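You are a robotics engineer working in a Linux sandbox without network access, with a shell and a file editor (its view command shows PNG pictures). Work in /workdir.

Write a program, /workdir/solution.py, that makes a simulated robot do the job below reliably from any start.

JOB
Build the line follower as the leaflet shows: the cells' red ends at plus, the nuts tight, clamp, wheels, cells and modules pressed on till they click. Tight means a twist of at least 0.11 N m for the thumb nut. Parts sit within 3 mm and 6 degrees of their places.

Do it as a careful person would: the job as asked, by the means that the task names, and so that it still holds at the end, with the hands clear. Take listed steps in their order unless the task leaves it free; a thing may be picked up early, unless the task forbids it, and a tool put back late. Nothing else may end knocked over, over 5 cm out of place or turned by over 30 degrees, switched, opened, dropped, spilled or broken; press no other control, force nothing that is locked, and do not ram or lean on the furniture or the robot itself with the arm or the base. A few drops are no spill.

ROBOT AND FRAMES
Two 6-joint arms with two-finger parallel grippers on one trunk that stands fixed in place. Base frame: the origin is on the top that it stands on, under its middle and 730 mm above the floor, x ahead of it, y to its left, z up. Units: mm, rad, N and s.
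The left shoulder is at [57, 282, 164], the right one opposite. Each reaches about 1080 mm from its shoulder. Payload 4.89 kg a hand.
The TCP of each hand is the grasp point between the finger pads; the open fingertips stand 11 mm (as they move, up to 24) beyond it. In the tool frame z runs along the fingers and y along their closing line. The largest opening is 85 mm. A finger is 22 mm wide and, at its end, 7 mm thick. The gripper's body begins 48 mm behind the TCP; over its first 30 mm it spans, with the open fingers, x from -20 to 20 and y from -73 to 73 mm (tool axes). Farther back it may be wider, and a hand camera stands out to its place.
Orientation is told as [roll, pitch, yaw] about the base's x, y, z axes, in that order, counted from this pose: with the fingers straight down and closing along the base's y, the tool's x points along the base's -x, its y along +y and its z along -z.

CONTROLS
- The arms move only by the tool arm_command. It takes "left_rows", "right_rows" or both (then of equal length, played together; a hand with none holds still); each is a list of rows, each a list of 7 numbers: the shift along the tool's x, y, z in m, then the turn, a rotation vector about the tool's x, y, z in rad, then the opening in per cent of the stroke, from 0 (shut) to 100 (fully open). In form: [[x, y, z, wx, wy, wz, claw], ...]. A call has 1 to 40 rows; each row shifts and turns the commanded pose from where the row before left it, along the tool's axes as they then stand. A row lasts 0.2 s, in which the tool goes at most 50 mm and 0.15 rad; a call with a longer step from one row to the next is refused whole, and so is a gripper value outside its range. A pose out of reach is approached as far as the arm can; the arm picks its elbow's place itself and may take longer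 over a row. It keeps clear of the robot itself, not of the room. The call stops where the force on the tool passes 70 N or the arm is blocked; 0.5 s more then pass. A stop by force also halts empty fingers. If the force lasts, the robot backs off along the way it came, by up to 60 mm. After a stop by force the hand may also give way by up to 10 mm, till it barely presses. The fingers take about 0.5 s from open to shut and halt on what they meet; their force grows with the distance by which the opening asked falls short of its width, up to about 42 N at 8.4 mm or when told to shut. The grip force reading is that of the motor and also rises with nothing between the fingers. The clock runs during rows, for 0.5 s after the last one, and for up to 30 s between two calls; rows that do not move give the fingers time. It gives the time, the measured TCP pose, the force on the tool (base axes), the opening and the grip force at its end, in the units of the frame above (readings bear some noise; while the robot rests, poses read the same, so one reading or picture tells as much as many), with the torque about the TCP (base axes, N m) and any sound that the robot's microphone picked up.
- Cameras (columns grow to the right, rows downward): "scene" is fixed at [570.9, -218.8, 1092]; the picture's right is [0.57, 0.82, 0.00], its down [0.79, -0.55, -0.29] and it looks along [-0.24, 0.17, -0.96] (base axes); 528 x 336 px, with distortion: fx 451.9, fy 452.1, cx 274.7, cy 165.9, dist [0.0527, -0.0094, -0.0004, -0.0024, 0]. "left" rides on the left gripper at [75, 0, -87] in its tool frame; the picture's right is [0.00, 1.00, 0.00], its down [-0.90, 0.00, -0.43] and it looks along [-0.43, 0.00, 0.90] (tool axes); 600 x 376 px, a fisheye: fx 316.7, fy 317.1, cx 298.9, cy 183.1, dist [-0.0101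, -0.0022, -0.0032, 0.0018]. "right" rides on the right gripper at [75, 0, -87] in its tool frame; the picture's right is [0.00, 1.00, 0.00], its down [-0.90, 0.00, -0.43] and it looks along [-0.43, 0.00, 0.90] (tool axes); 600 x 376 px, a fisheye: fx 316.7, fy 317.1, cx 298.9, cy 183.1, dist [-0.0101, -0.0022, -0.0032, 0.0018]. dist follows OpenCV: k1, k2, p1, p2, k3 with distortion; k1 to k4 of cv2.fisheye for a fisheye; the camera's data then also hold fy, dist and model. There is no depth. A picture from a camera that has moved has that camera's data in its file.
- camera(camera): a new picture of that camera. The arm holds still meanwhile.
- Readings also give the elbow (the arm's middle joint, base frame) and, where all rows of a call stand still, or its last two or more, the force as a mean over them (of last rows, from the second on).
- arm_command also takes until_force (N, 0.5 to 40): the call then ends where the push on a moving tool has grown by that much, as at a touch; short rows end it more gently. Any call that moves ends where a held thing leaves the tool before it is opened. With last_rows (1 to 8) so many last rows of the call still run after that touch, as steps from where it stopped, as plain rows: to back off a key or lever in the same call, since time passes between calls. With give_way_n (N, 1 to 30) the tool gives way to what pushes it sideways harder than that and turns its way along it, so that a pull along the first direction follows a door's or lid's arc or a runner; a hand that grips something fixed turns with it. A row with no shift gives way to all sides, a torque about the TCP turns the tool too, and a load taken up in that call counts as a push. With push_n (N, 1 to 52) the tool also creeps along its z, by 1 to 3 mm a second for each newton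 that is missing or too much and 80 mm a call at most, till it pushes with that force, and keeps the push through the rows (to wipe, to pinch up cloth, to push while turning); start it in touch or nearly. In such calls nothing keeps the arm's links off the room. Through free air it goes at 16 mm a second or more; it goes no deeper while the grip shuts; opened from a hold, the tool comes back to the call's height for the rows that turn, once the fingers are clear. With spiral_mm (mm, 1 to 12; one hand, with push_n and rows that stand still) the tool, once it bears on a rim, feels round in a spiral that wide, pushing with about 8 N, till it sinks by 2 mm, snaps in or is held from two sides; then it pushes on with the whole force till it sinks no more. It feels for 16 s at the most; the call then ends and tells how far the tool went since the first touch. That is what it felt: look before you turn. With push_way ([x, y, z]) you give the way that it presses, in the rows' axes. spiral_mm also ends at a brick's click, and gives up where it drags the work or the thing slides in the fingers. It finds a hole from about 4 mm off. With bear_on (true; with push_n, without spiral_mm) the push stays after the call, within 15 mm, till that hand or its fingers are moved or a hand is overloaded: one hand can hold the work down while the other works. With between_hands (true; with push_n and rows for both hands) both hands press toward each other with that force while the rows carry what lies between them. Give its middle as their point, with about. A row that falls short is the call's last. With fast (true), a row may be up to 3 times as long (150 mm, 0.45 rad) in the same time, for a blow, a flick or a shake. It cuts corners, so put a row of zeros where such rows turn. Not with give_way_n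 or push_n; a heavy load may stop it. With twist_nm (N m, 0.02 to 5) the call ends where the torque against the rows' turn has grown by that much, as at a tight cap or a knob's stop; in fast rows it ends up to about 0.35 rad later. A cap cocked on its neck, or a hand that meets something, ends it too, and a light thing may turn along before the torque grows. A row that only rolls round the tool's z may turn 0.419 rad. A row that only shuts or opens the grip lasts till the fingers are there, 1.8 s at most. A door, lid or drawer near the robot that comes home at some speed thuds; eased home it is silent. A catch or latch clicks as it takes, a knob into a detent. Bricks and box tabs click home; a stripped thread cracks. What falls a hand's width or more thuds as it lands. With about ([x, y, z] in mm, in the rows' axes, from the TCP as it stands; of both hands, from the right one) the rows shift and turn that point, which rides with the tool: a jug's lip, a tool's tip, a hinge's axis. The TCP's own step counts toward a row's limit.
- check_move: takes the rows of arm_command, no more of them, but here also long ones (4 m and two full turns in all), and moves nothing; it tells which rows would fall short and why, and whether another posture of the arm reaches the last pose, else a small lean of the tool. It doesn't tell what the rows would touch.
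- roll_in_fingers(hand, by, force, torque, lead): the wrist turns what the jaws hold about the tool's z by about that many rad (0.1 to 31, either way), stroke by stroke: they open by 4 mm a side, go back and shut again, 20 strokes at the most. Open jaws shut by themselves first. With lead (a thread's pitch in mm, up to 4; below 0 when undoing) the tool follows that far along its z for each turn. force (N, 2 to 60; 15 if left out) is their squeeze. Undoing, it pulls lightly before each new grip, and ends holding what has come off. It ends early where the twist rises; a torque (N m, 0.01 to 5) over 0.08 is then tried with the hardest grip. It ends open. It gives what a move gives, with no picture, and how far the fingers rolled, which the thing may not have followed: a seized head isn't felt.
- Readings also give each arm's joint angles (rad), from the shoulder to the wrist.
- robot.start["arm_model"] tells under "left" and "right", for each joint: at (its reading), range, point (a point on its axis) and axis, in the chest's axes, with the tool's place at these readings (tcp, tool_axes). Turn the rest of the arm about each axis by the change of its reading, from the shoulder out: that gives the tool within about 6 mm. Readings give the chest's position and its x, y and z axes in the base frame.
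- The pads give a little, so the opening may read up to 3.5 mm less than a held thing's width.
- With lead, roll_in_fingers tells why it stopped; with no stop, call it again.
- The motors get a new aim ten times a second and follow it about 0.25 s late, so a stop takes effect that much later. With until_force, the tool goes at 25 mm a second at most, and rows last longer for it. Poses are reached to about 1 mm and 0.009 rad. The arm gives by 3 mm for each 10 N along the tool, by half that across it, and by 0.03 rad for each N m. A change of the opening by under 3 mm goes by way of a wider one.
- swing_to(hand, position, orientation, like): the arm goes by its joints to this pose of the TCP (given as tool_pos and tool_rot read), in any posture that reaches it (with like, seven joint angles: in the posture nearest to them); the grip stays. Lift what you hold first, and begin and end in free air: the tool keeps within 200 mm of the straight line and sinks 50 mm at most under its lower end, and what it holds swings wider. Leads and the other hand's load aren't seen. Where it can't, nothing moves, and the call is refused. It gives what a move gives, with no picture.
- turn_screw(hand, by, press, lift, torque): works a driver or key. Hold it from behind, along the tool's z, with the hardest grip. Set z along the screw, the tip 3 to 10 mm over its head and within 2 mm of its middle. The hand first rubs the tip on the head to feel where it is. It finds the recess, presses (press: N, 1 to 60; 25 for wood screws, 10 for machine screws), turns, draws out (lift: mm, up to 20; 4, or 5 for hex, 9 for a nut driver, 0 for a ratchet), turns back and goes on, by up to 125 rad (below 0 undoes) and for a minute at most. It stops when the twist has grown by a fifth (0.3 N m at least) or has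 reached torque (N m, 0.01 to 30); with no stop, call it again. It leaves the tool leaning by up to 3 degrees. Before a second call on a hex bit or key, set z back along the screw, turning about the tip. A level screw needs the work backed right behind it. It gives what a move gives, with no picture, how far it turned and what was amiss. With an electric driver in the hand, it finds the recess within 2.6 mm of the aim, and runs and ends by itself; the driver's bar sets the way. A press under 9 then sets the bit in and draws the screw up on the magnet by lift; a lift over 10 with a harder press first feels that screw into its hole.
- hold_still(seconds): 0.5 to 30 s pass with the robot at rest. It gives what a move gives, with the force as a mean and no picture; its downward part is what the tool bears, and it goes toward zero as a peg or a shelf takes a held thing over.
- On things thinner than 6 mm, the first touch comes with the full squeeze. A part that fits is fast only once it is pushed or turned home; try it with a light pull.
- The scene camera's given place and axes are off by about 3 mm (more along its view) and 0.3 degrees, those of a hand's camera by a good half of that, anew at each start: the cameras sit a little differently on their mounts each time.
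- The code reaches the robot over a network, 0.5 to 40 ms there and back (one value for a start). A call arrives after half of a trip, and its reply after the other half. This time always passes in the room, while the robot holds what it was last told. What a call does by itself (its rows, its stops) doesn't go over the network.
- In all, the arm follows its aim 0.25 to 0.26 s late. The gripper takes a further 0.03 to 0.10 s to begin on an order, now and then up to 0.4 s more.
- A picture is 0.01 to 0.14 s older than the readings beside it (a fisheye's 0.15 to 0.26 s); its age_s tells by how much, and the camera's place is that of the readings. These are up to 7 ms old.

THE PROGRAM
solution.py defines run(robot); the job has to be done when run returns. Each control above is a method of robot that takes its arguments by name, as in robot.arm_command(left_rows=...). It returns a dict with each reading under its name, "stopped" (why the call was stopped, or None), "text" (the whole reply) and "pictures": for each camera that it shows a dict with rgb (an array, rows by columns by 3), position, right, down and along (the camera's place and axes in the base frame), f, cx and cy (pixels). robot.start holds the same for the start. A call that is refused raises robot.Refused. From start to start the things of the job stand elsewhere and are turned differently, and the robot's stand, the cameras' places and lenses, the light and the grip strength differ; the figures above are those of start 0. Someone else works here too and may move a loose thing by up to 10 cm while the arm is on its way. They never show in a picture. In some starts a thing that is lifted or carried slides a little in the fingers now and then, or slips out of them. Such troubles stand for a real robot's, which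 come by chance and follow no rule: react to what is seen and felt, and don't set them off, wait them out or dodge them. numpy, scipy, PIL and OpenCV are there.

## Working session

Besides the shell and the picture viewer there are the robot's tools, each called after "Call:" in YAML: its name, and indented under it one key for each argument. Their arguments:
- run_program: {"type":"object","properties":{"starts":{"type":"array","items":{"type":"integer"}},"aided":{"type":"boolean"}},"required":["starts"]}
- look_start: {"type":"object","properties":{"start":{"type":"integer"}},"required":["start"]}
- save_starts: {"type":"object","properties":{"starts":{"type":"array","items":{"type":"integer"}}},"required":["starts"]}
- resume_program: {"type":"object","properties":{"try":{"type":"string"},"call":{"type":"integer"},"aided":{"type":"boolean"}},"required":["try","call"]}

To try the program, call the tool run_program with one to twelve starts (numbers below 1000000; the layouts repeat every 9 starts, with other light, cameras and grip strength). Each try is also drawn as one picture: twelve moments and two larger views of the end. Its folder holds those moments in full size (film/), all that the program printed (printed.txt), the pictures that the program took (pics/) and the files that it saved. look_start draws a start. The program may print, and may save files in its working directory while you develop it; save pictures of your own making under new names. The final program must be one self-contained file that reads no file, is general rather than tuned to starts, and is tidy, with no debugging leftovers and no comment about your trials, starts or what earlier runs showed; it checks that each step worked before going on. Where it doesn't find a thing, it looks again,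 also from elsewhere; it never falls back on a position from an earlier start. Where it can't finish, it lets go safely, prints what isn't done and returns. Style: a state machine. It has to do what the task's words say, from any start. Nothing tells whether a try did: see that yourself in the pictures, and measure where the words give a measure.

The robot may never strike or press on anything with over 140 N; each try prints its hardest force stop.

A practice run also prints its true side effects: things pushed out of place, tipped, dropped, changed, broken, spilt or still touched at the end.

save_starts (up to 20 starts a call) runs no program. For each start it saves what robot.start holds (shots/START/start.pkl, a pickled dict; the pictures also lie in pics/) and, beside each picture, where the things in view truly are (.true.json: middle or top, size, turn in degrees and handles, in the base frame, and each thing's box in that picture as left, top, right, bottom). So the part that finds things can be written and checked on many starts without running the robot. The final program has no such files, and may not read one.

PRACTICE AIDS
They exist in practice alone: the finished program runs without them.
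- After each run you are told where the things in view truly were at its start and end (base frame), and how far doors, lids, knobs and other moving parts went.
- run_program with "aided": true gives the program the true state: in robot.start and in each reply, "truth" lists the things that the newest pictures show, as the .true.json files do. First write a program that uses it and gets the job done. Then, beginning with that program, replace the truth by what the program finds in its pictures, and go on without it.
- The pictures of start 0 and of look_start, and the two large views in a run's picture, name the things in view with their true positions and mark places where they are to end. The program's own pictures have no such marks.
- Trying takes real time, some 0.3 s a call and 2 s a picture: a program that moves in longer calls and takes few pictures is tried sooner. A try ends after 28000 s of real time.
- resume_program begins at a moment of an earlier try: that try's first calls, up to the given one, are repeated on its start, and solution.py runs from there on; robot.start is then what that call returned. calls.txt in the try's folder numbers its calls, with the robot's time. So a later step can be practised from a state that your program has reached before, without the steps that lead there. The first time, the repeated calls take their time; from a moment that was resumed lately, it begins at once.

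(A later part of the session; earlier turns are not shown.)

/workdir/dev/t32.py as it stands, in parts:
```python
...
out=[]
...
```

Call:
run_program:
  starts: [34,35,36,37,38,39,40,41,42,43,44,47]
  aided: true

```text
start 34: the program ran to its end; ended at 1381 s after 730 calls; force stops 0; side effects: none; picture: runs/030_start34/film.png
truly, at the start (base frame, mm): drive motor middle [203.0, -171.0, 20.0], turned 135.0 degrees; drive motor middle [482.0, 108.0, 20.0], turned 135.0 degrees; top deck middle [81.0, -209.0, 17.0], turned 45.0 degrees; deck pillar middle [173.0, -350.0, 27.0], turned 45.0 degrees; deck pillar middle [210.0, -313.0, 27.0], turned 45.0 degrees; deck pillar middle [247.0, -276.0, 27.0], turned 45.0 degrees; deck pillar middle [284.0, -240.0, 27.0], turned 45.0 degrees; motor clamp middle [468.0, 281.0, 14.0], turned 45.0 degrees; drive wheel middle [125.0, -100.0, 37.0], turned 135.0 degrees; drive wheel middle [411.0, 186.0, 37.0], turned 135.0 degrees; robot cell middle [508.0, 242.0, 18.0], turned 45.0 degrees; robot cell middle [547.0, 203.0, 18.0], turned -135.0 degrees; line sensor middle [336.0, -187.0, 15.0], turned 45.0 degrees; thumb nut middle [562.0, 18.0, 16.0], turned 45.0 degrees; thumb nut middle [599.0, 54.0, 16.0], turned 45.0 degrees; thumb nut middle [636.0, 91.0, 16.0], turned 45.0 degrees
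truly, at the end (base frame, mm): drive motor middle [278.0, -25.0, 39.0], turned 135.0 degrees; drive motor middle [334.0, 32.0, 39.0], turned 135.0 degrees; top deck middle [328.0, -18.0, 71.0], turned 45.0 degrees; deck pillar middle [404.0, -45.0, 46.0], turned 53.0 degrees; deck pillar middle [356.0, -94.0, 46.0], turned 42.0 degrees; motor clamp middle [307.0, 3.0, 56.0], turned 45.0 degrees; drive wheel middle [253.0, -23.0, 39.0], turned 135.0 degrees; drive wheel middle [332.0, 58.0, 39.0], turned 135.0 degrees; robot cell middle [344.0, -33.0, 40.0], turned 46.0 degrees; robot cell middle [366.0, -55.0, 39.0], turned 46.0 degrees; line sensor middle [398.0, -87.0, 34.0], turned 45.0 degrees; thumb nut middle [252.0, 10.0, 75.0], turned 41.0 degrees; thumb nut middle [299.0, 58.0, 75.0], turned 35.0 degrees; thumb nut middle [405.0, -46.0, 75.0], turned 9.0 degrees; thumb nut middle [357.0, -94.0, 75.0], turned 2.0 degrees; robot controller middle [328.0, -18.0, 79.0], turned 45.0 degrees
carry: the cell slipped out
carry: the pillar slipped out
grasp: the top deck is not between the fingers
carry: the thumb nut slipped out
The line follower is built.

start 35: the program ran to its end; ended at 1400 s after 757 calls; force stops 0; side effects: none; picture: runs/030_start35/film.png
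truly, at the start (base frame, mm): drive motor middle [203.0, -171.0, 20.0], turned 135.0 degrees; drive motor middle [482.0, 108.0, 20.0], turned 135.0 degrees; top deck middle [81.0, -209.0, 17.0], turned 45.0 degrees; deck pillar middle [173.0, -350.0, 27.0], turned 45.0 degrees; deck pillar middle [210.0, -313.0, 27.0], turned 45.0 degrees; deck pillar middle [247.0, -276.0, 27.0], turned 45.0 degrees; deck pillar middle [284.0, -240.0, 27.0], turned 45.0 degrees; motor clamp middle [468.0, 281.0, 14.0], turned 45.0 degrees; drive wheel middle [125.0, -100.0, 37.0], turned 135.0 degrees; drive wheel middle [411.0, 186.0, 37.0], turned 135.0 degrees; robot cell middle [508.0, 242.0, 18.0], turned 45.0 degrees; robot cell middle [547.0, 203.0, 18.0], turned -135.0 degrees; line sensor middle [336.0, -187.0, 15.0], turned 45.0 degrees; thumb nut middle [562.0, 18.0, 16.0], turned 45.0 degrees; thumb nut middle [599.0, 54.0, 16.0], turned 45.0 degrees; thumb nut middle [636.0, 91.0, 16.0], turned 45.0 degrees
truly, at the end (base frame, mm): drive motor middle [279.0, -24.0, 39.0], turned 135.0 degrees; drive motor middle [334.0, 32.0, 39.0], turned 136.0 degrees; top deck middle [328.0, -17.0, 71.0], turned 46.0 degrees; deck pillar middle [404.0, -45.0, 46.0], turned 64.0 degrees; deck pillar middle [357.0, -94.0, 46.0], turned 23.0 degrees; motor clamp middle [307.0, 3.0, 56.0], turned 46.0 degrees; drive wheel middle [253.0, -23.0, 39.0], turned 135.0 degrees; drive wheel middle [332.0, 58.0, 39.0], turned 135.0 degrees; robot cell middle [344.0, -33.0, 39.0], turned 45.0 degrees; robot cell middle [366.0, -55.0, 40.0], turned 45.0 degrees; line sensor middle [398.0, -86.0, 34.0], turned 45.0 degrees; thumb nut middle [252.0, 10.0, 75.0], turned 41.0 degrees; thumb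 nut middle [357.0, -94.0, 75.0], turned 5.0 degrees; thumb nut middle [299.0, 59.0, 75.0], turned 25.0 degrees; thumb nut middle [405.0, -45.0, 75.0], turned 2.0 degrees; robot controller middle [328.0, -17.0, 79.0], turned 45.0 degrees
carry: the wheel slipped out
carry: the sonar slipped out
carry: the controller slipped out
The line follower is built.

start 36: the program ran to its end; ended at 1751 s after 888 calls; force stops 0; side effects: none; picture: runs/030_start36/film.png
truly, at the start (base frame, mm): drive motor middle [203.0, -171.0, 20.0], turned 135.0 degrees; drive motor middle [482.0, 108.0, 20.0], turned 135.0 degrees; top deck middle [81.0, -209.0, 17.0], turned 45.0 degrees; deck pillar middle [173.0, -350.0, 27.0], turned 45.0 degrees; deck pillar middle [210.0, -313.0, 27.0], turned 45.0 degrees; deck pillar middle [247.0, -276.0, 27.0], turned 45.0 degrees; deck pillar middle [284.0, -240.0, 27.0], turned 45.0 degrees; motor clamp middle [468.0, 281.0, 14.0], turned 45.0 degrees; drive wheel middle [125.0, -100.0, 37.0], turned 135.0 degrees; drive wheel middle [411.0, 186.0, 37.0], turned 135.0 degrees; robot cell middle [508.0, 242.0, 18.0], turned 45.0 degrees; robot cell middle [547.0, 203.0, 18.0], turned -135.0 degrees; line sensor middle [336.0, -187.0, 15.0], turned 45.0 degrees; thumb nut middle [562.0, 18.0, 16.0], turned 45.0 degrees; thumb nut middle [599.0, 54.0, 16.0], turned 45.0 degrees; thumb nut middle [636.0, 91.0, 16.0], turned 45.0 degrees
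truly, at the end (base frame, mm): drive motor middle [279.0, -24.0, 39.0], turned 135.0 degrees; drive motor middle [334.0, 32.0, 39.0], turned 135.0 degrees; top deck middle [329.0, -18.0, 71.0], turned 45.0 degrees; deck pillar middle [405.0, -46.0, 46.0], turned 68.0 degrees; deck pillar middle [356.0, -94.0, 46.0], turned 44.0 degrees; motor clamp middle [307.0, 3.0, 56.0], turned 45.0 degrees; drive wheel middle [253.0, -22.0, 39.0], turned 135.0 degrees; drive wheel middle [332.0, 58.0, 39.0], turned 135.0 degrees; robot cell middle [344.0, -33.0, 39.0], turned 45.0 degrees; robot cell middle [366.0, -55.0, 39.0], turned 46.0 degrees; line sensor middle [398.0, -87.0, 34.0], turned 46.0 degrees; thumb nut middle [357.0, -94.0, 75.0], turned 12.0 degrees; thumb nut middle [300.0, 59.0, 75.0], turned 110.0 degrees; thumb nut middle [405.0, -46.0, 75.0], turned 8.0 degrees; thumb nut middle [252.0, 11.0, 75.0], turned 38.0 degrees; robot controller middle [329.0, -18.0, 79.0], turned 45.0 degrees
carry: the clamp slipped out
carry: the arm did not get there
carry: the cell slipped out
carry: the pillar slipped out
carry: the top deck slipped out
carry: the thumb nut slipped out
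carry: the sonar slipped out
The line follower is built.

start 37: the program ran to its end; ended at 1321 s after 726 calls; force stops 0; side effects: none; picture: runs/030_start37/film.png
truly, at the start (base frame, mm): drive motor middle [203.0, -171.0, 20.0], turned 135.0 degrees; drive motor middle [482.0, 108.0, 20.0], turned 135.0 degrees; top deck middle [81.0, -209.0, 17.0], turned 45.0 degrees; deck pillar middle [173.0, -350.0, 27.0], turned 45.0 degrees; deck pillar middle [210.0, -313.0, 27.0], turned 45.0 degrees; deck pillar middle [247.0, -276.0, 27.0], turned 45.0 degrees; deck pillar middle [284.0, -240.0, 27.0], turned 45.0 degrees; motor clamp middle [468.0, 281.0, 14.0], turned 45.0 degrees; drive wheel middle [125.0, -100.0, 37.0], turned 135.0 degrees; drive wheel middle [411.0, 186.0, 37.0], turned 135.0 degrees; robot cell middle [508.0, 242.0, 18.0], turned 45.0 degrees; robot cell middle [547.0, 203.0, 18.0], turned -135.0 degrees; line sensor middle [336.0, -187.0, 15.0], turned 45.0 degrees; thumb nut middle [562.0, 18.0, 16.0], turned 45.0 degrees; thumb nut middle [599.0, 54.0, 16.0], turned 45.0 degrees; thumb nut middle [636.0, 91.0, 16.0], turned 45.0 degrees
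truly, at the end (base frame, mm): drive motor middle [279.0, -24.0, 39.0], turned 135.0 degrees; drive motor middle [335.0, 33.0, 39.0], turned 135.0 degrees; top deck middle [329.0, -17.0, 71.0], turned 45.0 degrees; deck pillar middle [405.0, -45.0, 46.0], turned 63.0 degrees; deck pillar middle [358.0, -94.0, 46.0], turned 23.0 degrees; motor clamp middle [307.0, 4.0, 56.0], turned 45.0 degrees; drive wheel middle [253.0, -22.0, 39.0], turned 135.0 degrees; drive wheel middle [333.0, 58.0, 39.0], turned 135.0 degrees; robot cell middle [344.0, -33.0, 39.0], turned 45.0 degrees; robot cell middle [366.0, -55.0, 39.0], turned 45.0 degrees; line sensor middle [398.0, -86.0, 34.0], turned 46.0 degrees; thumb nut middle [252.0, 11.0, 75.0], turned 42.0 degrees; thumb nut middle [357.0, -94.0, 75.0], turned 10.0 degrees; thumb nut middle [300.0, 59.0, 75.0], turned 39.0 degrees; thumb nut middle [405.0, -45.0, 75.0], turned 14.0 degrees; robot controller middle [329.0, -17.0, 79.0], turned 45.0 degrees
carry: the cell has slid too far in the fingers
carry: the controller slipped out
The line follower is built.

start 38: the program ran to its end; ended at 1722 s after 822 calls; force stops 0; side effects: none; picture: runs/030_start38/film.png
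truly, at the start (base frame, mm): drive motor middle [274.0, -100.0, 20.0], turned 135.0 degrees; drive motor middle [553.0, 179.0, 20.0], turned 135.0 degrees; top deck middle [152.0, -138.0, 17.0], turned 45.0 degrees; deck pillar middle [244.0, -279.0, 27.0], turned 45.0 degrees; deck pillar middle [281.0, -243.0, 27.0], turned 45.0 degrees; deck pillar middle [317.0, -206.0, 27.0], turned 45.0 degrees; deck pillar middle [354.0, -169.0, 27.0], turned 45.0 degrees; motor clamp middle [539.0, 352.0, 14.0], turned 45.0 degrees; drive wheel middle [196.0, -30.0, 37.0], turned 135.0 degrees; drive wheel middle [482.0, 257.0, 37.0], turned 135.0 degrees; robot cell middle [578.0, 313.0, 18.0], turned 45.0 degrees; robot cell middle [617.0, 274.0, 18.0], turned -135.0 degrees; line sensor middle [407.0, -117.0, 15.0], turned 45.0 degrees; thumb nut middle [633.0, 88.0, 16.0], turned 45.0 degrees; thumb nut middle [670.0, 125.0, 16.0], turned 45.0 degrees; thumb nut middle [706.0, 162.0, 16.0], turned 45.0 degrees
truly, at the end (base frame, mm): drive motor middle [351.0, 40.0, 40.0], turned 146.0 degrees; drive motor middle [396.0, 105.0, 44.0], turned 146.0 degrees; top deck middle [398.0, 54.0, 74.0], turned 56.0 degrees; deck pillar middle [478.0, 41.0, 50.0], turned 78.0 degrees; deck pillar middle [439.0, -15.0, 47.0], turned 121.0 degrees; deck pillar middle [357.0, 125.0, 50.0], turned 17.0 degrees; deck pillar middle [318.0, 69.0, 47.0], turned 30.0 degrees; motor clamp middle [373.0, 71.0, 58.0], turned 56.0 degrees; drive wheel middle [325.0, 37.0, 38.0], turned 145.0 degrees; drive wheel middle [390.0, 131.0, 43.0], turned 145.0 degrees; robot cell middle [416.0, 42.0, 43.0], turned 57.0 degrees; robot cell middle [442.0, 25.0, 43.0], turned 56.0 degrees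; line sensor middle [479.0, 0.0, 37.0], turned 55.0 degrees; thumb nut middle [257.0, 153.0, 12.0], turned 40.0 degrees; thumb nut middle [670.0, 125.0, 16.0], turned 45.0 degrees; thumb nut middle [706.0, 162.0, 16.0], turned 45.0 degrees
carry: the motor slipped out
grasp: the motor slipped out
carry: the wheel slipped out
grasp: the line sensor is not between the fingers
carry: the line sensor slipped out
carry: the cell slipped out
carry: the pillar slipped out
carry: the pillar slipped out
carry: the top deck slipped out
carry: the thumb nut slipped out
insert: the thumb nut does not go into its place
tighten: the nut is not on its stud
choose: there is no way to take the thumb nut 1
choose: there is no way to take the thumb nut 1
choose: there is no way to take the thumb nut 1
choose: there is no way to take the thumb nut 1
Not done: thumb nut 1, thumb nut 2, thumb nut 3, thumb nut 4, sonar, motor driver, controller

start 39: the program ran to its end; ended at 1873 s after 935 calls; force stops 0; side effects: none; picture: runs/030_start39/film.png
truly, at the start (base frame, mm): drive motor middle [203.0, -171.0, 20.0], turned 135.0 degrees; drive motor middle [482.0, 108.0, 20.0], turned 135.0 degrees; top deck middle [81.0, -209.0, 17.0], turned 45.0 degrees; deck pillar middle [173.0, -350.0, 27.0], turned 45.0 degrees; deck pillar middle [210.0, -313.0, 27.0], turned 45.0 degrees; deck pillar middle [247.0, -276.0, 27.0], turned 45.0 degrees; deck pillar middle [284.0, -240.0, 27.0], turned 45.0 degrees; motor clamp middle [468.0, 281.0, 14.0], turned 45.0 degrees; drive wheel middle [125.0, -100.0, 37.0], turned 135.0 degrees; drive wheel middle [411.0, 186.0, 37.0], turned 135.0 degrees; robot cell middle [508.0, 242.0, 18.0], turned 45.0 degrees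; robot cell middle [547.0, 203.0, 18.0], turned -135.0 degrees; line sensor middle [336.0, -187.0, 15.0], turned 45.0 degrees; thumb nut middle [562.0, 18.0, 16.0], turned 45.0 degrees; thumb nut middle [599.0, 54.0, 16.0], turned 45.0 degrees; thumb nut middle [636.0, 91.0, 16.0], turned 45.0 degrees
truly, at the end (base frame, mm): drive motor middle [279.0, -24.0, 39.0], turned 135.0 degrees; drive motor middle [335.0, 32.0, 39.0], turned 135.0 degrees; top deck middle [328.0, -18.0, 71.0], turned 45.0 degrees; deck pillar middle [405.0, -46.0, 46.0], turned 66.0 degrees; deck pillar middle [356.0, -94.0, 46.0], turned 23.0 degrees; motor clamp middle [308.0, 3.0, 56.0], turned 45.0 degrees; drive wheel middle [254.0, -22.0, 39.0], turned 135.0 degrees; drive wheel middle [333.0, 58.0, 39.0], turned 135.0 degrees; robot cell middle [344.0, -34.0, 39.0], turned 45.0 degrees; robot cell middle [366.0, -56.0, 39.0], turned 45.0 degrees; line sensor middle [398.0, -88.0, 34.0], turned 45.0 degrees; thumb nut middle [357.0, -94.0, 75.0], turned 3.0 degrees; thumb nut middle [301.0, 58.0, 75.0], turned 33.0 degrees; thumb nut middle [252.0, 11.0, 75.0], turned 39.0 degrees; thumb nut middle [405.0, -47.0, 75.0], turned 33.0 degrees; robot controller middle [328.0, -18.0, 79.0], turned 45.0 degrees
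carry: the clamp slipped out
carry: the line sensor slipped out
carry: the cell slipped out
carry: the cell slipped out
carry: the pillar slipped out
carry: the thumb nut slipped out
carry: the motor driver slipped out
The line follower is built.

start 40: the program ran to its end; ended at 1902 s after 945 calls; force stops 0; side effects: none; picture: runs/030_start40/film.png
truly, at the start (base frame, mm): drive motor middle [203.0, -171.0, 20.0], turned 135.0 degrees; drive motor middle [482.0, 108.0, 20.0], turned 135.0 degrees; top deck middle [81.0, -209.0, 17.0], turned 45.0 degrees; deck pillar middle [173.0, -350.0, 27.0], turned 45.0 degrees; deck pillar middle [210.0, -313.0, 27.0], turned 45.0 degrees; deck pillar middle [247.0, -276.0, 27.0], turned 45.0 degrees; deck pillar middle [284.0, -240.0, 27.0], turned 45.0 degrees; motor clamp middle [468.0, 281.0, 14.0], turned 45.0 degrees; drive wheel middle [125.0, -100.0, 37.0], turned 135.0 degrees; drive wheel middle [411.0, 186.0, 37.0], turned 135.0 degrees; robot cell middle [508.0, 242.0, 18.0], turned 45.0 degrees; robot cell middle [547.0, 203.0, 18.0], turned -135.0 degrees; line sensor middle [336.0, -187.0, 15.0], turned 45.0 degrees; thumb nut middle [562.0, 18.0, 16.0], turned 45.0 degrees; thumb nut middle [599.0, 54.0, 16.0], turned 45.0 degrees; thumb nut middle [636.0, 91.0, 16.0], turned 45.0 degrees
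truly, at the end (base frame, mm): drive motor middle [279.0, -25.0, 39.0], turned 135.0 degrees; drive motor middle [334.0, 32.0, 39.0], turned 136.0 degrees; top deck middle [328.0, -18.0, 71.0], turned 45.0 degrees; deck pillar middle [404.0, -45.0, 46.0], turned 32.0 degrees; deck pillar middle [357.0, -94.0, 46.0], turned 163.0 degrees; motor clamp middle [307.0, 3.0, 56.0], turned 46.0 degrees; drive wheel middle [253.0, -23.0, 39.0], turned 135.0 degrees; drive wheel middle [332.0, 58.0, 39.0], turned 136.0 degrees; robot cell middle [344.0, -33.0, 40.0], turned 45.0 degrees; robot cell middle [366.0, -55.0, 39.0], turned 45.0 degrees; line sensor middle [398.0, -87.0, 34.0], turned 46.0 degrees; thumb nut middle [252.0, 10.0, 75.0], turned 57.0 degrees; thumb nut middle [405.0, -46.0, 75.0], turned 21.0 degrees; thumb nut middle [357.0, -94.0, 75.0], turned 1.0 degrees; thumb nut middle [299.0, 58.0, 75.0], turned 110.0 degrees; robot controller middle [328.0, -18.0, 79.0], turned 45.0 degrees
grasp: the motor is not between the fingers
carry: the cell slipped out
carry: the pillar slipped out
carry: the pillar slipped out
carry: the pillar slipped out
approach: the arm did not get there
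carry: the top deck slipped out
carry: the thumb nut slipped out
carry: the thumb nut slipped out
carry: the sonar slipped out
carry: the motor driver slipped out
The line follower is built.

start 41: the program ran to its end; ended at 1709 s after 900 calls; force stops 0; side effects: none; picture: runs/030_start41/film.png
truly, at the start (base frame, mm): drive motor middle [274.0, -100.0, 20.0], turned 135.0 degrees; drive motor middle [553.0, 179.0, 20.0], turned 135.0 degrees; top deck middle [152.0, -138.0, 17.0], turned 45.0 degrees; deck pillar middle [244.0, -279.0, 27.0], turned 45.0 degrees; deck pillar middle [281.0, -243.0, 27.0], turned 45.0 degrees; deck pillar middle [317.0, -206.0, 27.0], turned 45.0 degrees; deck pillar middle [354.0, -169.0, 27.0], turned 45.0 degrees; motor clamp middle [539.0, 352.0, 14.0], turned 45.0 degrees; drive wheel middle [196.0, -30.0, 37.0], turned 135.0 degrees; drive wheel middle [482.0, 257.0, 37.0], turned 135.0 degrees; robot cell middle [578.0, 313.0, 18.0], turned 45.0 degrees; robot cell middle [617.0, 274.0, 18.0], turned -135.0 degrees; line sensor middle [407.0, -117.0, 15.0], turned 45.0 degrees; thumb nut middle [633.0, 88.0, 16.0], turned 45.0 degrees; thumb nut middle [670.0, 125.0, 16.0], turned 45.0 degrees; thumb nut middle [706.0, 162.0, 16.0], turned 45.0 degrees
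truly, at the end (base frame, mm): drive motor middle [349.0, 46.0, 39.0], turned 135.0 degrees; drive motor middle [405.0, 103.0, 39.0], turned 135.0 degrees; top deck middle [400.0, 53.0, 71.0], turned 45.0 degrees; deck pillar middle [323.0, 81.0, 46.0], turned -116.0 degrees; deck pillar middle [371.0, 129.0, 46.0], turned 38.0 degrees; motor clamp middle [378.0, 74.0, 56.0], turned 45.0 degrees; drive wheel middle [324.0, 48.0, 39.0], turned 135.0 degrees; drive wheel middle [403.0, 129.0, 39.0], turned 135.0 degrees; robot cell middle [414.0, 38.0, 40.0], turned 45.0 degrees; robot cell middle [437.0, 16.0, 39.0], turned 45.0 degrees; line sensor middle [468.0, -16.0, 34.0], turned 45.0 degrees; thumb nut middle [322.0, 81.0, 75.0], turned 37.0 degrees; thumb nut middle [475.0, 25.0, 75.0], turned 6.0 degrees; thumb nut middle [370.0, 129.0, 75.0], turned 45.0 degrees; thumb nut middle [427.0, -23.0, 75.0], turned 54.0 degrees; robot controller middle [400.0, 53.0, 79.0], turned 45.0 degrees
carry: the pillar slipped out
carry: the pillar slipped out
carry: the top deck slipped out
carry: the thumb nut slipped out
carry: the controller slipped out
The line follower is built.

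start 42: the program ran to its end; ended at 1547 s after 792 calls; force stops 0; side effects: none; picture: runs/030_start42/film.png
truly, at the start (base frame, mm): drive motor middle [203.0, -171.0, 20.0], turned 135.0 degrees; drive motor middle [482.0, 108.0, 20.0], turned 135.0 degrees; top deck middle [81.0, -209.0, 17.0], turned 45.0 degrees; deck pillar middle [173.0, -350.0, 27.0], turned 45.0 degrees; deck pillar middle [210.0, -313.0, 27.0], turned 45.0 degrees; deck pillar middle [247.0, -276.0, 27.0], turned 45.0 degrees; deck pillar middle [284.0, -240.0, 27.0], turned 45.0 degrees; motor clamp middle [468.0, 281.0, 14.0], turned 45.0 degrees; drive wheel middle [125.0, -100.0, 37.0], turned 135.0 degrees; drive wheel middle [411.0, 186.0, 37.0], turned 135.0 degrees; robot cell middle [508.0, 242.0, 18.0], turned 45.0 degrees; robot cell middle [547.0, 203.0, 18.0], turned -135.0 degrees; line sensor middle [336.0, -187.0, 15.0], turned 45.0 degrees; thumb nut middle [562.0, 18.0, 16.0], turned 45.0 degrees; thumb nut middle [599.0, 54.0, 16.0], turned 45.0 degrees; thumb nut middle [636.0, 91.0, 16.0], turned 45.0 degrees
truly, at the end (base frame, mm): drive motor middle [279.0, -24.0, 39.0], turned 135.0 degrees; drive motor middle [334.0, 32.0, 39.0], turned 135.0 degrees; top deck middle [329.0, -19.0, 71.0], turned 45.0 degrees; deck pillar middle [405.0, -46.0, 46.0], turned 64.0 degrees; deck pillar middle [356.0, -94.0, 46.0], turned -2.0 degrees; deck pillar middle [301.0, 59.0, 46.0], turned -158.0 degrees; deck pillar middle [252.0, 11.0, 46.0], turned 61.0 degrees; motor clamp middle [307.0, 3.0, 56.0], turned 45.0 degrees; drive wheel middle [253.0, -22.0, 39.0], turned 135.0 degrees; drive wheel middle [333.0, 58.0, 39.0], turned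 135.0 degrees; robot cell middle [344.0, -33.0, 40.0], turned 45.0 degrees; robot cell middle [366.0, -55.0, 40.0], turned 45.0 degrees; line sensor middle [398.0, -87.0, 34.0], turned 45.0 degrees; thumb nut middle [252.0, 10.0, 75.0], turned 109.0 degrees; thumb nut middle [357.0, -94.0, 75.0], turned 9.0 degrees; thumb nut middle [405.0, -46.0, 75.0], turned 5.0 degrees
carry: the motor slipped out
carry: the arm did not get there
carry: the pillar slipped out
carry: the thumb nut slipped out
carry: the controller slipped out
The line follower is built.

start 43: the program ran to its end; ended at 1661 s after 863 calls; force stops 0; side effects: none; picture: runs/030_start43/film.png
truly, at the start (base frame, mm): drive motor middle [203.0, -171.0, 20.0], turned 135.0 degrees; drive motor middle [482.0, 108.0, 20.0], turned 135.0 degrees; top deck middle [81.0, -209.0, 17.0], turned 45.0 degrees; deck pillar middle [173.0, -350.0, 27.0], turned 45.0 degrees; deck pillar middle [210.0, -313.0, 27.0], turned 45.0 degrees; deck pillar middle [247.0, -276.0, 27.0], turned 45.0 degrees; deck pillar middle [284.0, -240.0, 27.0], turned 45.0 degrees; motor clamp middle [468.0, 281.0, 14.0], turned 45.0 degrees; drive wheel middle [125.0, -100.0, 37.0], turned 135.0 degrees; drive wheel middle [411.0, 186.0, 37.0], turned 135.0 degrees; robot cell middle [508.0, 242.0, 18.0], turned 45.0 degrees; robot cell middle [547.0, 203.0, 18.0], turned -135.0 degrees; line sensor middle [336.0, -187.0, 15.0], turned 45.0 degrees; thumb nut middle [562.0, 18.0, 16.0], turned 45.0 degrees; thumb nut middle [599.0, 54.0, 16.0], turned 45.0 degrees; thumb nut middle [636.0, 91.0, 16.0], turned 45.0 degrees
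truly, at the end (base frame, mm): drive motor middle [279.0, -23.0, 39.0], turned 135.0 degrees; drive motor middle [335.0, 32.0, 39.0], turned 135.0 degrees; top deck middle [328.0, -17.0, 71.0], turned 45.0 degrees; deck pillar middle [357.0, -93.0, 46.0], turned 27.0 degrees; deck pillar middle [252.0, 11.0, 46.0], turned 0.0 degrees; motor clamp middle [308.0, 4.0, 56.0], turned 45.0 degrees; drive wheel middle [253.0, -21.0, 39.0], turned 135.0 degrees; drive wheel middle [333.0, 58.0, 39.0], turned 135.0 degrees; robot cell middle [344.0, -33.0, 39.0], turned 45.0 degrees; robot cell middle [366.0, -55.0, 39.0], turned 45.0 degrees; line sensor middle [398.0, -86.0, 34.0], turned 45.0 degrees; thumb nut middle [357.0, -93.0, 75.0], turned 7.0 degrees; thumb nut middle [405.0, -45.0, 75.0], turned 15.0 degrees; thumb nut middle [252.0, 11.0, 75.0], turned 37.0 degrees; thumb nut middle [301.0, 59.0, 75.0], turned 20.0 degrees; robot controller middle [328.0, -17.0, 79.0], turned 45.0 degrees
carry: the pillar slipped out
carry: the top deck slipped out
carry: the controller slipped out
The line follower is built.

start 44: the program ran to its end; ended at 1767 s after 929 calls; force stops 0; side effects: none; picture: runs/030_start44/film.png
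truly, at the start (base frame, mm): drive motor middle [203.0, -171.0, 20.0], turned 135.0 degrees; drive motor middle [482.0, 108.0, 20.0], turned 135.0 degrees; top deck middle [81.0, -209.0, 17.0], turned 45.0 degrees; deck pillar middle [173.0, -350.0, 27.0], turned 45.0 degrees; deck pillar middle [210.0, -313.0, 27.0], turned 45.0 degrees; deck pillar middle [247.0, -276.0, 27.0], turned 45.0 degrees; deck pillar middle [284.0, -240.0, 27.0], turned 45.0 degrees; motor clamp middle [468.0, 281.0, 14.0], turned 45.0 degrees; drive wheel middle [125.0, -100.0, 37.0], turned 135.0 degrees; drive wheel middle [411.0, 186.0, 37.0], turned 135.0 degrees; robot cell middle [508.0, 242.0, 18.0], turned 45.0 degrees; robot cell middle [547.0, 203.0, 18.0], turned -135.0 degrees; line sensor middle [336.0, -187.0, 15.0], turned 45.0 degrees; thumb nut middle [562.0, 18.0, 16.0], turned 45.0 degrees; thumb nut middle [599.0, 54.0, 16.0], turned 45.0 degrees; thumb nut middle [636.0, 91.0, 16.0], turned 45.0 degrees
truly, at the end (base frame, mm): drive motor middle [278.0, -24.0, 39.0], turned 135.0 degrees; drive motor middle [334.0, 32.0, 39.0], turned 135.0 degrees; top deck middle [328.0, -18.0, 71.0], turned 45.0 degrees; deck pillar middle [405.0, -45.0, 46.0], turned 68.0 degrees; deck pillar middle [356.0, -94.0, 46.0], turned 72.0 degrees; motor clamp middle [307.0, 3.0, 56.0], turned 45.0 degrees; drive wheel middle [253.0, -22.0, 39.0], turned 135.0 degrees; drive wheel middle [332.0, 58.0, 39.0], turned 135.0 degrees; robot cell middle [344.0, -33.0, 39.0], turned 45.0 degrees; robot cell middle [366.0, -55.0, 39.0], turned 45.0 degrees; line sensor middle [398.0, -87.0, 34.0], turned 45.0 degrees; thumb nut middle [357.0, -94.0, 75.0], turned 11.0 degrees;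 thumb nut middle [252.0, 10.0, 75.0], turned 74.0 degrees; thumb nut middle [300.0, 59.0, 75.0], turned 41.0 degrees; thumb nut middle [405.0, -46.0, 75.0], turned 19.0 degrees; robot controller middle [328.0, -18.0, 79.0], turned 45.0 degrees
carry: the pillar slipped out
carry: the pillar slipped out
carry: the pillar slipped out
carry: the pillar slipped out
carry: the top deck slipped out
carry: the thumb nut slipped out
carry: the thumb nut slipped out
The line follower is built.

start 47: the program ran to its end; ended at 1558 s after 790 calls; force stops 0; side effects: none; picture: runs/030_start47/film.png
truly, at the start (base frame, mm): drive motor middle [274.0, -100.0, 20.0], turned 135.0 degrees; drive motor middle [553.0, 179.0, 20.0], turned 135.0 degrees; top deck middle [152.0, -138.0, 17.0], turned 45.0 degrees; deck pillar middle [244.0, -279.0, 27.0], turned 45.0 degrees; deck pillar middle [281.0, -243.0, 27.0], turned 45.0 degrees; deck pillar middle [317.0, -206.0, 27.0], turned 45.0 degrees; deck pillar middle [354.0, -169.0, 27.0], turned 45.0 degrees; motor clamp middle [539.0, 352.0, 14.0], turned 45.0 degrees; drive wheel middle [196.0, -30.0, 37.0], turned 135.0 degrees; drive wheel middle [482.0, 257.0, 37.0], turned 135.0 degrees; robot cell middle [578.0, 313.0, 18.0], turned 45.0 degrees; robot cell middle [617.0, 274.0, 18.0], turned -135.0 degrees; line sensor middle [407.0, -117.0, 15.0], turned 45.0 degrees; thumb nut middle [633.0, 88.0, 16.0], turned 45.0 degrees; thumb nut middle [670.0, 125.0, 16.0], turned 45.0 degrees; thumb nut middle [706.0, 162.0, 16.0], turned 45.0 degrees
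truly, at the end (base frame, mm): drive motor middle [349.0, 47.0, 39.0], turned 135.0 degrees; drive motor middle [405.0, 103.0, 39.0], turned 135.0 degrees; top deck middle [398.0, 53.0, 71.0], turned 45.0 degrees; deck pillar middle [475.0, 25.0, 46.0], turned 70.0 degrees; deck pillar middle [427.0, -23.0, 46.0], turned 50.0 degrees; deck pillar middle [322.0, 81.0, 46.0], turned 66.0 degrees; deck pillar middle [371.0, 130.0, 46.0], turned 68.0 degrees; motor clamp middle [377.0, 74.0, 56.0], turned 45.0 degrees; drive wheel middle [323.0, 48.0, 39.0], turned -44.0 degrees; drive wheel middle [403.0, 129.0, 39.0], turned 135.0 degrees; robot cell middle [414.0, 38.0, 39.0], turned 45.0 degrees; robot cell middle [436.0, 16.0, 39.0], turned 45.0 degrees; line sensor middle [468.0, -16.0, 34.0], turned 45.0 degrees; thumb nut middle [322.0, 81.0, 75.0], turned 44.0 degrees; thumb nut middle [475.0, 25.0, 75.0], turned 23.0 degrees; thumb nut middle [370.0, 129.0, 75.0], turned 105.0 degrees
carry: the clamp slipped out
carry: the wheel slipped out
carry: the wheel slipped out
grasp: the fingers met something at the wheel
carry: the pillar slipped out
carry: the thumb nut slipped out
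The line follower is built.
```

```bash
cd /workdir && cp dev/solution_v1.py solution.py
```

```text
(no output)
```

```bash
cd /workdir && python dev/lg.py 30 38 110; python dev/lg.py 30 47 110 | head -8; grep -n "chassis \[" runs/030_start38/log.txt | awk '{print $1,$3,$4,$8,$11}' | tr '\n' ';' | cut -c1-2500
```

```text
== 30_start38
  first motor: touches 1 hovers 3;  DROP motor 4 12 [-76.0 5.9 66.4];!! carry: the motor slipped out; found motor(200.0 -245.8 20.6 | -0 0 0);!! grasp: the motor slipped out; found motor(199.4 -249.0 21.0 | -0 0 2)
  second wheel: touches 1 hovers 2;  DROP wheel 3 12 [118.5 70.1 41.6];!! carry: the wheel slipped out; found wheel(481.8 -169.5 37.2 | 0 3 -179)
  line sensor: touches 4 hovers 6; !! grasp: the line sensor is not between the fingers; forgot line sensor(205.7 -370.1 15.2 | 0 0 -0) s1.00 p0.00 e0.00 g-8579; found line sensor(214.5 -318.0 15.2 | 0 0 16); DROP line sensor 6 11 [0.4 -88.3 49.3];!! carry: the line sensor slipped out; found line sensor(302.9 -378.8 15.7 | 180 0 4); plan aside line sensor(302.9 -378.8 15.7 | 180 0 4) w 24 lean 0 0;in hand [0.0 0.0 2.5 0.0 0.0 0.0]; true slide [-0.7 -0.2 1.8] tilt 180 180; found line sensor(199.2 -272.4 15.7 | 180 0 18); plan aside line sensor(199.2 -272.4 15.7 | 180 0 18) w 56 lean 45 45; true slide [0.1 -0.4 -1.2] tilt 180 90; found line sensor(449.2 -242.1 19.5 | -90 -0 35); true slide [-0.0 -0.3 0.4] tilt 90 1; true slide [-0.2 -0.9 -0.2] tilt 90 1
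  cell 1: touches 1 hovers 2;  DROP cell 15 19 [-0.4 -15.1 60.5];!! carry: the cell slipped out; found cell(320.0 -267.0 44.8 | 0 0 2)
  cell 2: touches 1 hovers 1;  true slide [0.1 -0.0 1.1] tilt 0 22
  pillar 1: touches 1 hovers 2;  DROP pillar 5 16 [-105.3 -5.6 85.3];!! carry: the pillar slipped out; found pillar(192.5 -289.7 26.5 | 0 0 -50)
  pillar 3: touches 1 hovers 2;  DROP pillar 5 16 [-152.8 -86.2 83.0];!! carry: the pillar slipped out; found pillar(127.9 -350.4 27.1 | -0 0 -45)
  top deck: touches 1 hovers 2;  call 494 arm_command ['stopped in row 8 (right hand): the held thing left the tool; the commanded pose is now;!! carry: the top deck slipped out; found top deck(52.3 -211.0 16.5 | -0 -0 0)
  thumb nut 1: touches 8 hovers 3;  DROP thumb nut 8 18 [33.6 16.5 99.9];!! carry: the thumb nut slipped out; found thumb nut(463.9 -265.7 21.2 | 90 -0 3); true slide [0.0 0.7 0.0] tilt 90 0; true slide [-1.2 0.3 -0.3] tilt 90 0; true slide [-1.4 0.2 0.3] tilt 90 3; true slide [-1.6 0.4 0.9] tilt 90 4;!! insert: the thumb nut does not go into its place; true slide [-1.5 -0.1 0.8] tilt 90 95; found thumb nut(428.9 -283.0 20.8 | 90 0 5); true slide [-0.6 -0.0 -0.1] tilt 90 1; true slide [-1.0 -0.7 1.4] tilt 90 1; true slide [-0.2 -1.2 0.8] tilt 90 1;!! tighten: the nut is not on its stud; found thumb nut(288.9 -73.6 13.1 | -151 18 -29);!! choose: there is no way to take the thumb nut 1; found thumb nut(289.7 -73.5 12.7 | -179 35 -86);!! choose: there is no way to take the thumb nut 1; found thumb nut(289.6 -73.5 12.7 | 169 34 -108);!! choose: there is no way to take the thumb nut 1; found thumb nut(289.5 -73.4 12.8 | 176 36 -96);!! choose: there is no way to take the thumb nut 1;!! Not done: thumb nut 1, thumb nut 2, thumb nut 3, thumb nut 4, sonar, motor driver, controller
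  last: give_up thumb nut 1 t=1690 real=2730 call=714 pic=182
== 30_start47
  first motor: touches 1 hovers 1;  forgot motor(131.5 -264.2 19.7 | -0 -0 0) s1.00 p0.00 e0.00 g-10279; found motor(106.6 -325.6 19.7 | -0 0 7)
  clamp: touches 1 hovers 2;  DROP clamp 17 20 [-4.4 39.1 72.7];!! carry: the clamp slipped out; found clamp(319.9 -215.5 57.3 | -0 -0 -1)
  first wheel: touches 1 hovers 4;  DROP wheel 2 12 [-139.8 76.6 41.1];!! carry: the wheel slipped out; found wheel(175.9 -157.3 18.8 | -177 90 -122); call 138 arm_command ['stopped in row 7 (right hand): the held thing left the tool; the commanded pose is now;!! carry: the wheel slipped out; found wheel(176.8 -157.2 18.8 | -78 90 -123);!! grasp: the fingers met something at the wheel; found wheel(176.8 -157.3 18.8 | -74 90 -119); true slide [-0.5 0.1 -0.6] tilt 0 90
  line sensor: touches 1 hovers 2; 
  cell 2: touches 1 hovers 1;  true slide [0.1 -0.2 -0.7] tilt 1 22
  pillar 2: touches 1 hovers 2;  DROP pillar 11 18 [15.7 67.0 112.7];!! carry: the pillar slipped out; found pillar(301.4 -216.1 79.0 | -0 -0 92)
  thumb nut 3: touches 2 hovers 2;  DROP thumb nut 10 19 [89.3 36.9 88.4];!! carry: the thumb nut slipped out; found thumb nut(446.5 -261.8 21.3 | 90 -0 12); true slide [-0.1 -0.5 -0.0] tilt 90 1; true slide [-0.1 -0.7 0.2] tilt 90 2
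91: [0.0 0.1 0.1] e0.91;94: [0.0 -0.3 -0.0] e0.88;102: [-0.1 -0.2 -0.0] e0.85;105: [0.1 0.2 -0.0] e0.86;113: [0.3 0.1 -0.0] e0.87;116: [0.1 0.1 0.0] e0.90;124: [0.3 -0.0 -0.5] e0.65;127: [0.3 0.2 -0.0] e0.85;166: [-0.4 -0.2 -0.1] e0.79;169: [-0.2 -0.3 0.8] e0.83;218: [-0.9 0.9 -0.2] e0.69;249: [0.6 -0.6 0.1] e0.84;280: [-0.9 -1.2 0.1] e0.66;286: [-0.1 0.9 0.0] e0.59;290: [0.3 -0.8 0.5] e0.55;324: [0.5 1.1 0.0] e0.86;333: [-0.1 -0.4 0.1] e0.68;336: [-0.5 -0.1 -0.3] e0.69;372: [1.2 0.2 -0.0] e0.67;375: [0.0 0.0 -0.0] e0.61;383: [-0.2 -0.1 0.2] e0.66;386: [-0.2 0.0 0.1] e0.67;423: [-1.1 0.3 0.1] e0.76;426: [0.4 0.3 -0.3] e0.73;434: [0.0 -0.4 0.1] e0.66;437: [-0.1 -0.3 0.1] e0.68;475: [-0.1 0.3 -0.1] e0.68;480: [0.8 -0.2 -0.0] e0.49;520: [-0.5 1.4 0.7] e0.72;526: [-0.7 0.3 -0.1] e0.56;534: [-0.5 -1.0 1.1] e0.60;542: [0.8 -1.8 2.2] e0.38;553: [-2.5 4.5 1.3] e0.25;586: [1.0 -2.5 0.1] e0.12;592: [1.8 0.4 0.0] e0.11;600: [1.0 0.9 2.3] e0.12;
```

```bash
cd /workdir && sed -n 484,604p runs/030_start38/log.txt | grep -v "  hunt\|seeds" | cut -c1-170; cat dev/t33.py
```

```text
  hover thumb nut(510.3 -385.0 15.7 | -0 0 -5) s1.00 p0.97 e0.90 g3238
  shut 22.4 [-0.1 -0.1 0.6 -0.2 0.2 0.1]
  DROP thumb nut 8 18 [33.6 16.5 99.9]
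     move failed 539 [-94.3 -2.9 -5.9 -0.4 0.2 8.9] the held thing left the tool [-0.2 -0.2 0.2] [0.7 0.4 1.7 119.0 89.9 -17.4]
!! carry: the thumb nut slipped out
recover thumb nut 1 t=1215 real=1928 call=539 pic=141
search thumb nut 1 t=1221 real=1932 call=544 pic=142
  found thumb nut(463.9 -265.7 21.2 | 90 -0 3)
choose thumb nut 1 t=1238 real=2004 call=552 pic=146
  plan seat thumb nut(463.9 -265.7 21.2 | -179 -90 -88) w 22.4 lean 40 50
  hover thumb nut(464.2 -267.1 21.2 | -180 -90 -86) s1.00 p0.90 e0.67 g2948
  shut 22.3 [0.1 0.0 -0.3 0.4 0.4 -0.2]
  imprint 0.38 0.38
  in hand [0.0 0.0 0.0 0.0 0.0 0.0]
   true slide [0.0 0.7 0.0] tilt 90 0
  chassis [-0.5 1.4 -0.0 0.0 0.0 0.7] s0.05 p0.64 e0.72 g1897
    touch 6.6 [0.9 -0.3 6.6 -0.1 -0.1 -0.0] [2.8 -2.1 0.2] 0
    press 5 5.8 [1.2 -0.8 5.8 0.0 -0.1 -0.1] [2.8 1.0 4.0] 0
  imprint 0.33 0.33
  in hand [0.0 0.0 0.0 0.0 0.0 0.0]
   true slide [-1.2 0.3 -0.3] tilt 90 0
  chassis [-0.7 0.3 -0.0 0.0 -0.0 -0.1] s0.05 p0.64 e0.56 g2403
    touch 7.5 [0.5 0.2 7.5 -0.0 0.0 0.1] [0.9 -0.4 -0.1] 0
    press 5 7.4 [0.7 0.2 7.4 -0.0 0.1 0.1] [0.4 -0.3 3.5] 0
    press 8 spiral_mm 6.0 [4.3 -1.4 6.0 -0.8 0.8 -0.3] [-2.7 11.9 9.2] 0
    press 12 5.9 [4.4 -1.5 5.9 -0.8 0.8 -0.3] [-1.3 12.2 11.3] 0
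  imprint 0.36 0.36
  in hand [0.0 0.0 0.0 0.0 0.0 0.0]
   true slide [-1.4 0.2 0.3] tilt 90 3
  chassis [-0.5 -1.0 0.0 -0.0 0.0 1.1] s0.04 p0.58 e0.60 g1318
    touch 10.8 [-0.1 -0.2 10.8 0.1 0.2 -0.1] [0.4 2.0 2.0] 0
    press 5 10.8 [-0.4 -0.3 10.8 0.1 0.3 -0.1] [-1.1 3.0 7.4] 0
    press 8 spiral_mm 6.0 [-3.3 -1.5 6.0 -0.6 0.6 -1.0] [1.2 0.5 1.1] 0
    press 12 5.7 [-3.3 -1.5 5.7 -0.7 1.0 -1.1] [-1.3 0.3 12.9] 0
  imprint 0.17 0.17
  in hand [0.0 0.0 0.0 0.0 0.0 0.0]
   true slide [-1.6 0.4 0.9] tilt 90 4
  chassis [0.8 -1.8 0.0 -0.0 0.0 2.2] s0.04 p0.57 e0.38 g1090
    touch 9.5 [-0.7 -0.8 9.5 -0.1 -0.1 -0.2] [1.3 3.7 -0.8] 0
    press 5 8.7 [-1.4 -0.6 8.7 -0.6 0.4 0.2] [-2.3 2.1 4.7] 0
    press 8 spiral_mm 5.6 [-3.5 -0.4 5.6 -1.2 0.9 -0.1] [0.6 0.1 0.9] 0
    press 12 5.4 [-3.5 -0.4 5.4 -1.2 1.3 -0.3] [-1.9 0.1 12.5] 0
!! insert: the thumb nut does not go into its place
recover thumb nut 1 t=1362 real=2215 call=603 pic=152
put_back thumb nut 1 t=1362 real=2215 call=603 pic=152
  imprint 0.27 0.27
  in hand [0.0 0.0 0.0 0.0 0.0 0.0]
   true slide [-1.5 -0.1 0.8] tilt 90 95
  chassis [-2.5 4.5 0.0 -0.0 -0.0 1.3] s0.33 p0.63 e0.25 g8128
    touch 2.0 [-0.1 -0.7 2.0 0.2 0.0 0.1] [-0.5 0.4 2.0] 0
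    press 5 1.9 [-0.0 -0.7 1.9 0.3 0.0 0.2] [-0.6 0.6 5.5] 0
search thumb nut 1 t=1381 real=2241 call=614 pic=153
  found thumb nut(428.9 -283.0 20.8 | 90 0 5)
choose thumb nut 1 t=1400 real=2281 call=622 pic=157
  plan seat thumb nut(428.9 -283.0 20.8 | 1 -90 95) w 22.4 lean 50 40
  hover thumb nut(429.0 -283.6 20.8 | 0 -90 95) s1.00 p0.92 e0.79 g2825
  shut 22.3 [0.0 0.3 0.5 0.2 -0.3 -0.1]
  imprint 0.00 0.00
  in hand [0.0 0.0 0.0 0.0 0.0 0.0]
   true slide [-0.6 -0.0 -0.1] tilt 90 1
  chassis [1.0 -2.5 0.0 0.0 -0.0 0.1] s0.10 p0.36 e0.12 g653
    touch 8.7 [-1.1 0.1 8.7 -0.1 0.1 0.0] [-0.6 -0.1 -0.1] 0
    press 5 7.8 [-1.8 0.1 7.8 -0.0 -0.1 -0.0] [-4.1 2.1 5.1] 0
  imprint -0.03 -0.03
  in hand [0.0 0.0 0.0 0.0 0.0 0.0]
   true slide [-1.0 -0.7 1.4] tilt 90 1
  chassis [1.8 0.4 0.0 0.0 0.0 0.0] s0.10 p0.44 e0.11 g2353
    touch 10.0 [-0.4 0.3 10.0 0.3 -0.1 -0.1] [0.4 -0.4 0.0] 0
    press 5 9.6 [-0.5 0.5 9.6 0.2 -0.4 -0.1] [-3.5 -0.7 4.2] 0
    press 8 spiral_mm 5.8 [-8.4 -1.3 5.8 1.1 -1.7 -0.0] [-0.3 -1.1 0.8] 0
    press 12 5.5 [-8.7 -1.0 5.5 0.9 -2.3 -0.2] [-1.7 -1.6 12.7] 0
  imprint -0.05 -0.02
  in hand [0.0 0.0 0.0 0.0 0.0 0.0]
   true slide [-0.2 -1.2 0.8] tilt 90 1
  chassis [1.0 0.9 0.0 -0.0 -0.0 2.3] s0.09 p0.49 e0.12 g1839
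    touch 8.8 [0.2 0.2 8.8 -0.0 -0.2 0.1] [-0.5 0.5 0.7] 0
    press 5 7.8 [-0.0 0.4 7.8 -0.0 -0.2 0.1] [-2.3 1.3 4.8] 0
    press 5 7.5 [0.0 0.6 7.5 -0.1 -0.4 0.1] [-1.3 -0.5 5.3] 0
    press 8 spiral_mm 2.6 [7.6 -3.9 2.6 -0.5 -0.7 0.4] [0.6 -0.2 1.7] 0
from rd import *
import sys
d=data(int(sys.argv[1]),sys.argv[2]); ims=[]
for i in eval(sys.argv[3]):
    e=d['S'][i]; b=bench_of(e); s=sight_of(e,b); print(i,e['state'],show(e['tool']),e['width'])
    ims.append(draw(s,b.things()[1:] if len(sys.argv)>4 else [],sc=1,mask=False))
grid(ims,2)
```

```bash
cd /workdir && cat > dev/t52.py <<'E'
# every insertion with more than one touch
import sys,glob,re
for run in sys.argv[1:]:
  for d in sorted(glob.glob('/workdir/runs/%03d_start*'%int(run))):
    L=open(d+'/log.txt').read().split('\n'); cur=None; out=[]
    def flush():
        if cur and (sum(x.startswith('T') for x in out)>1 or 'tip' in cur): print(d[-11:].replace('_start','.'),cur,' '.join(out))
    for l in L:
        if l.startswith('choose'): name=re.sub('choose | t=.*','',l)
        if l.strip().startswith('plan'):
            flush(); out=[]; a,b=map(float,l.split('lean')[1].split()); cur='%s%s l%.0f/%.0f%s'%(name,' aside' if 'aside' in l else '',a,b,' tip' if max(a,b)>33 and 'aside' not in l else '')
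        s=l.split()
        if s and s[0]=='touch': out.append('T%s'%s[1])
        if s and s[0]=='press':
            v=[float(x) for x in ' '.join(re.findall(r'\[(.*?)\]',l)).split()]
            out.append(('S%s(%.1f,%.1f;F%.0f)'%(s[3],v[0],v[1],(v[6]**2+v[7]**2)**.5) if 'spiral' in l else 'p'+s[2])+('!' if s[-1]!='0' else ''))
        if l.startswith('!!') and 'built' not in l: out.append('<'+l[3:30]+'>')
    flush()
E
python dev/t52.py 24 25 30 | cut -c1-260
```

```text
024.12 second wheel l7/10 T7.6 p6.9 T9.3 p4.2 p0.6!
024.12 pillar 1 l0/0 T45.7 p45.7 T-0.7 p-0.7
024.12 pillar 2 l10/10 T45.8 p45.7 T46.0 p45.7 S-0.7(2.0,-0.6;F1)
024.14 thumb nut 4 l35/55 tip <carry: the thumb nut slippe>
024.14 thumb nut 4 l42/50 tip T4.7 p4.6
024.17 second motor l0/0 T6.4 p6.4 T0.0 p-0.2
024.18 top deck l20/20 T9.5 p9.2 T9.2 p8.4 S-1.0(1.2,0.0;F1)
024.19 second motor l0/0 T5.0 p4.7 T-0.0 p-0.1
025.22 pillar 4 l30/30 T45.6 p45.6 T17.8 p8.1 p2.2 p-0.5
025.23 first wheel l3/0 T8.8 p7.9 T10.3 p9.9 T0.8 p0.3!
025.23 second wheel l3/0 T7.6 p6.7 T9.1 p8.5 T9.2 p8.7 T9.3 p8.9 <insert: the wheel does not > T-0.3 p-0.4
025.23 pillar 2 l9/0 T48.8 p48.6 T48.6 p48.3 S2.0(1.3,-0.3;F0)
025.23 thumb nut 3 l36/55 tip T6.1 p6.0 T6.4 p6.3 S4.6(1.2,-0.8;F4) p4.5
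025.24 second motor l45/45 tip T6.5 p6.0 T1.1 p1.0
025.24 pillar 2 l56/35 tip <approach: the pillar could >
025.24 pillar 2 l56/35 tip T0.8 p-0.6
025.25 top deck l20/20 T9.3 p9.2 T9.6 p8.8 S-0.8(1.8,-1.9;F0)
025.25 thumb nut 2 l46/45 tip T5.6 p5.6 T6.1 p6.0 S6.2(0.3,-0.7;F2) p5.9 T8.0 p7.8 S9.3(8.5,4.1;F12) p9.2 <insert: the thumb nut slipp>
025.26 first motor l1/0 T2.2 p2.1 T2.0 p1.8
025.26 pillar 3 l34/55 tip <approach: the pillar could >
025.26 pillar 3 l43/45 tip T0.5 p0.3
025.28 clamp l40/50 tip T9.4 p0.8!
025.28 pillar 2 l20/35 tip T33.8 p32.4 p32.3 p16.1 p14.2 p13.6 <inspect: the pillar 2 is no> <survey: not every pillar wa> <survey: not every pillar wa> <survey: not every pillar wa> <survey: not every pillar wa> <survey: not every pillar wa> <Not done: pillar
025.29 controller l45/45 tip T8.7 p0.1!
025.30 second motor l0/0 T6.2 p6.1 T0.3 p-0.4
025.30 thumb nut 1 l3/0 T5.9 p5.6 T5.6 p5.6 S5.6(-2.8,-1.2;F2) p5.4 T5.6 p5.6 S5.3(-0.1,2.2;F3) p5.2
025.31 motor driver l44/45 tip T3.7 p1.3 p-0.2!
025.32 thumb nut 3 l38/55 tip T5.0 p4.9
025.33 first motor l0/0 T4.9 p4.5 T4.5 p1.5 p0.1 p-0.5
025.33 first wheel l3/0 T9.8 p9.2 T10.3 p9.8 T1.7 p1.2!
025.33 pillar 1 l0/0 T45.6 p45.6 T45.0 p16.2 p7.2 p2.1 p-0.6
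025.33 pillar 3 l33/55 tip <approach: the pillar could >
025.33 pillar 3 l44/45 tip T14.5 p4.2 p0.5
030.35 first motor l0/0 T4.5 p4.3 T-0.2 p-0.3
030.36 clamp l40/50 tip T0.6 p0.5!
030.36 pillar 2 l55/35 tip T46.2 p2.5 p0.2
030.38 line sensor l35/55 tip T7.6 p6.9 T7.7 p7.2 S0.6(1.5,1.9;F1)!
030.38 thumb nut 1 l40/50 tip T6.6 p5.8 T7.5 p7.4 S6.0(4.3,-1.4;F12) p5.9 T10.8 p10.8 S6.0(-3.3,-1.5;F1) p5.7 T9.5 p8.7 S5.6(-3.5,-0.4;F1) p5.4 <insert: the thumb nut does > T2.0 p1.9
030.38 thumb nut 1 l50/40 tip T8.7 p7.8 T10.0 p9.6 S5.8(-8.4,-1.3;F1) p5.5 T8.8 p7.8 p7.5 S2.6(7.6,-3.9;F1) p1.9 <tighten: the nut is not on > <choose: there is no way to > <choose: there is no way to > <choose: there is no way to > <choose: there is no way to
030.39 first motor l0/0 T5.3 p4.5 T4.9 p2.1 p-0.3
030.39 line sensor l35/55 tip T6.4 p1.2!
030.39 pillar 2 l55/35 tip T-0.2 p-0.4
030.41 thumb nut 2 l0/0 T5.6 p5.6 T4.0 p4.0 p3.9
030.41 controller l33/0 T11.5 p11.2 T9.7 p0.7!
030.42 controller l45/45 tip T-0.0 p-0.1!
030.43 controller l45/45 tip T11.3 p11.1 T11.3 p11.1 S-0.2(-1.2,0.4;F2)!
030.44 second motor l0/0 T6.1 p6.2 T-0.3 p-0.4
030.44 pillar 2 l55/35 tip T47.2 p47.2 T47.4 p47.3 S1.3(-1.5,1.0;F1)
030.47 first wheel l50/40 tip <carry: the wheel slipped ou>
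030.47 first wheel l40/50 tip <grasp: the fingers met some>
030.47 first wheel l50/40 tip T8.3 p0.6 p-0.7!
030.47 thumb nut 3 l50/40 tip T5.9 p5.9 T6.0 p6.0 S5.2(1.6,-1.2;F9) p5.2
```

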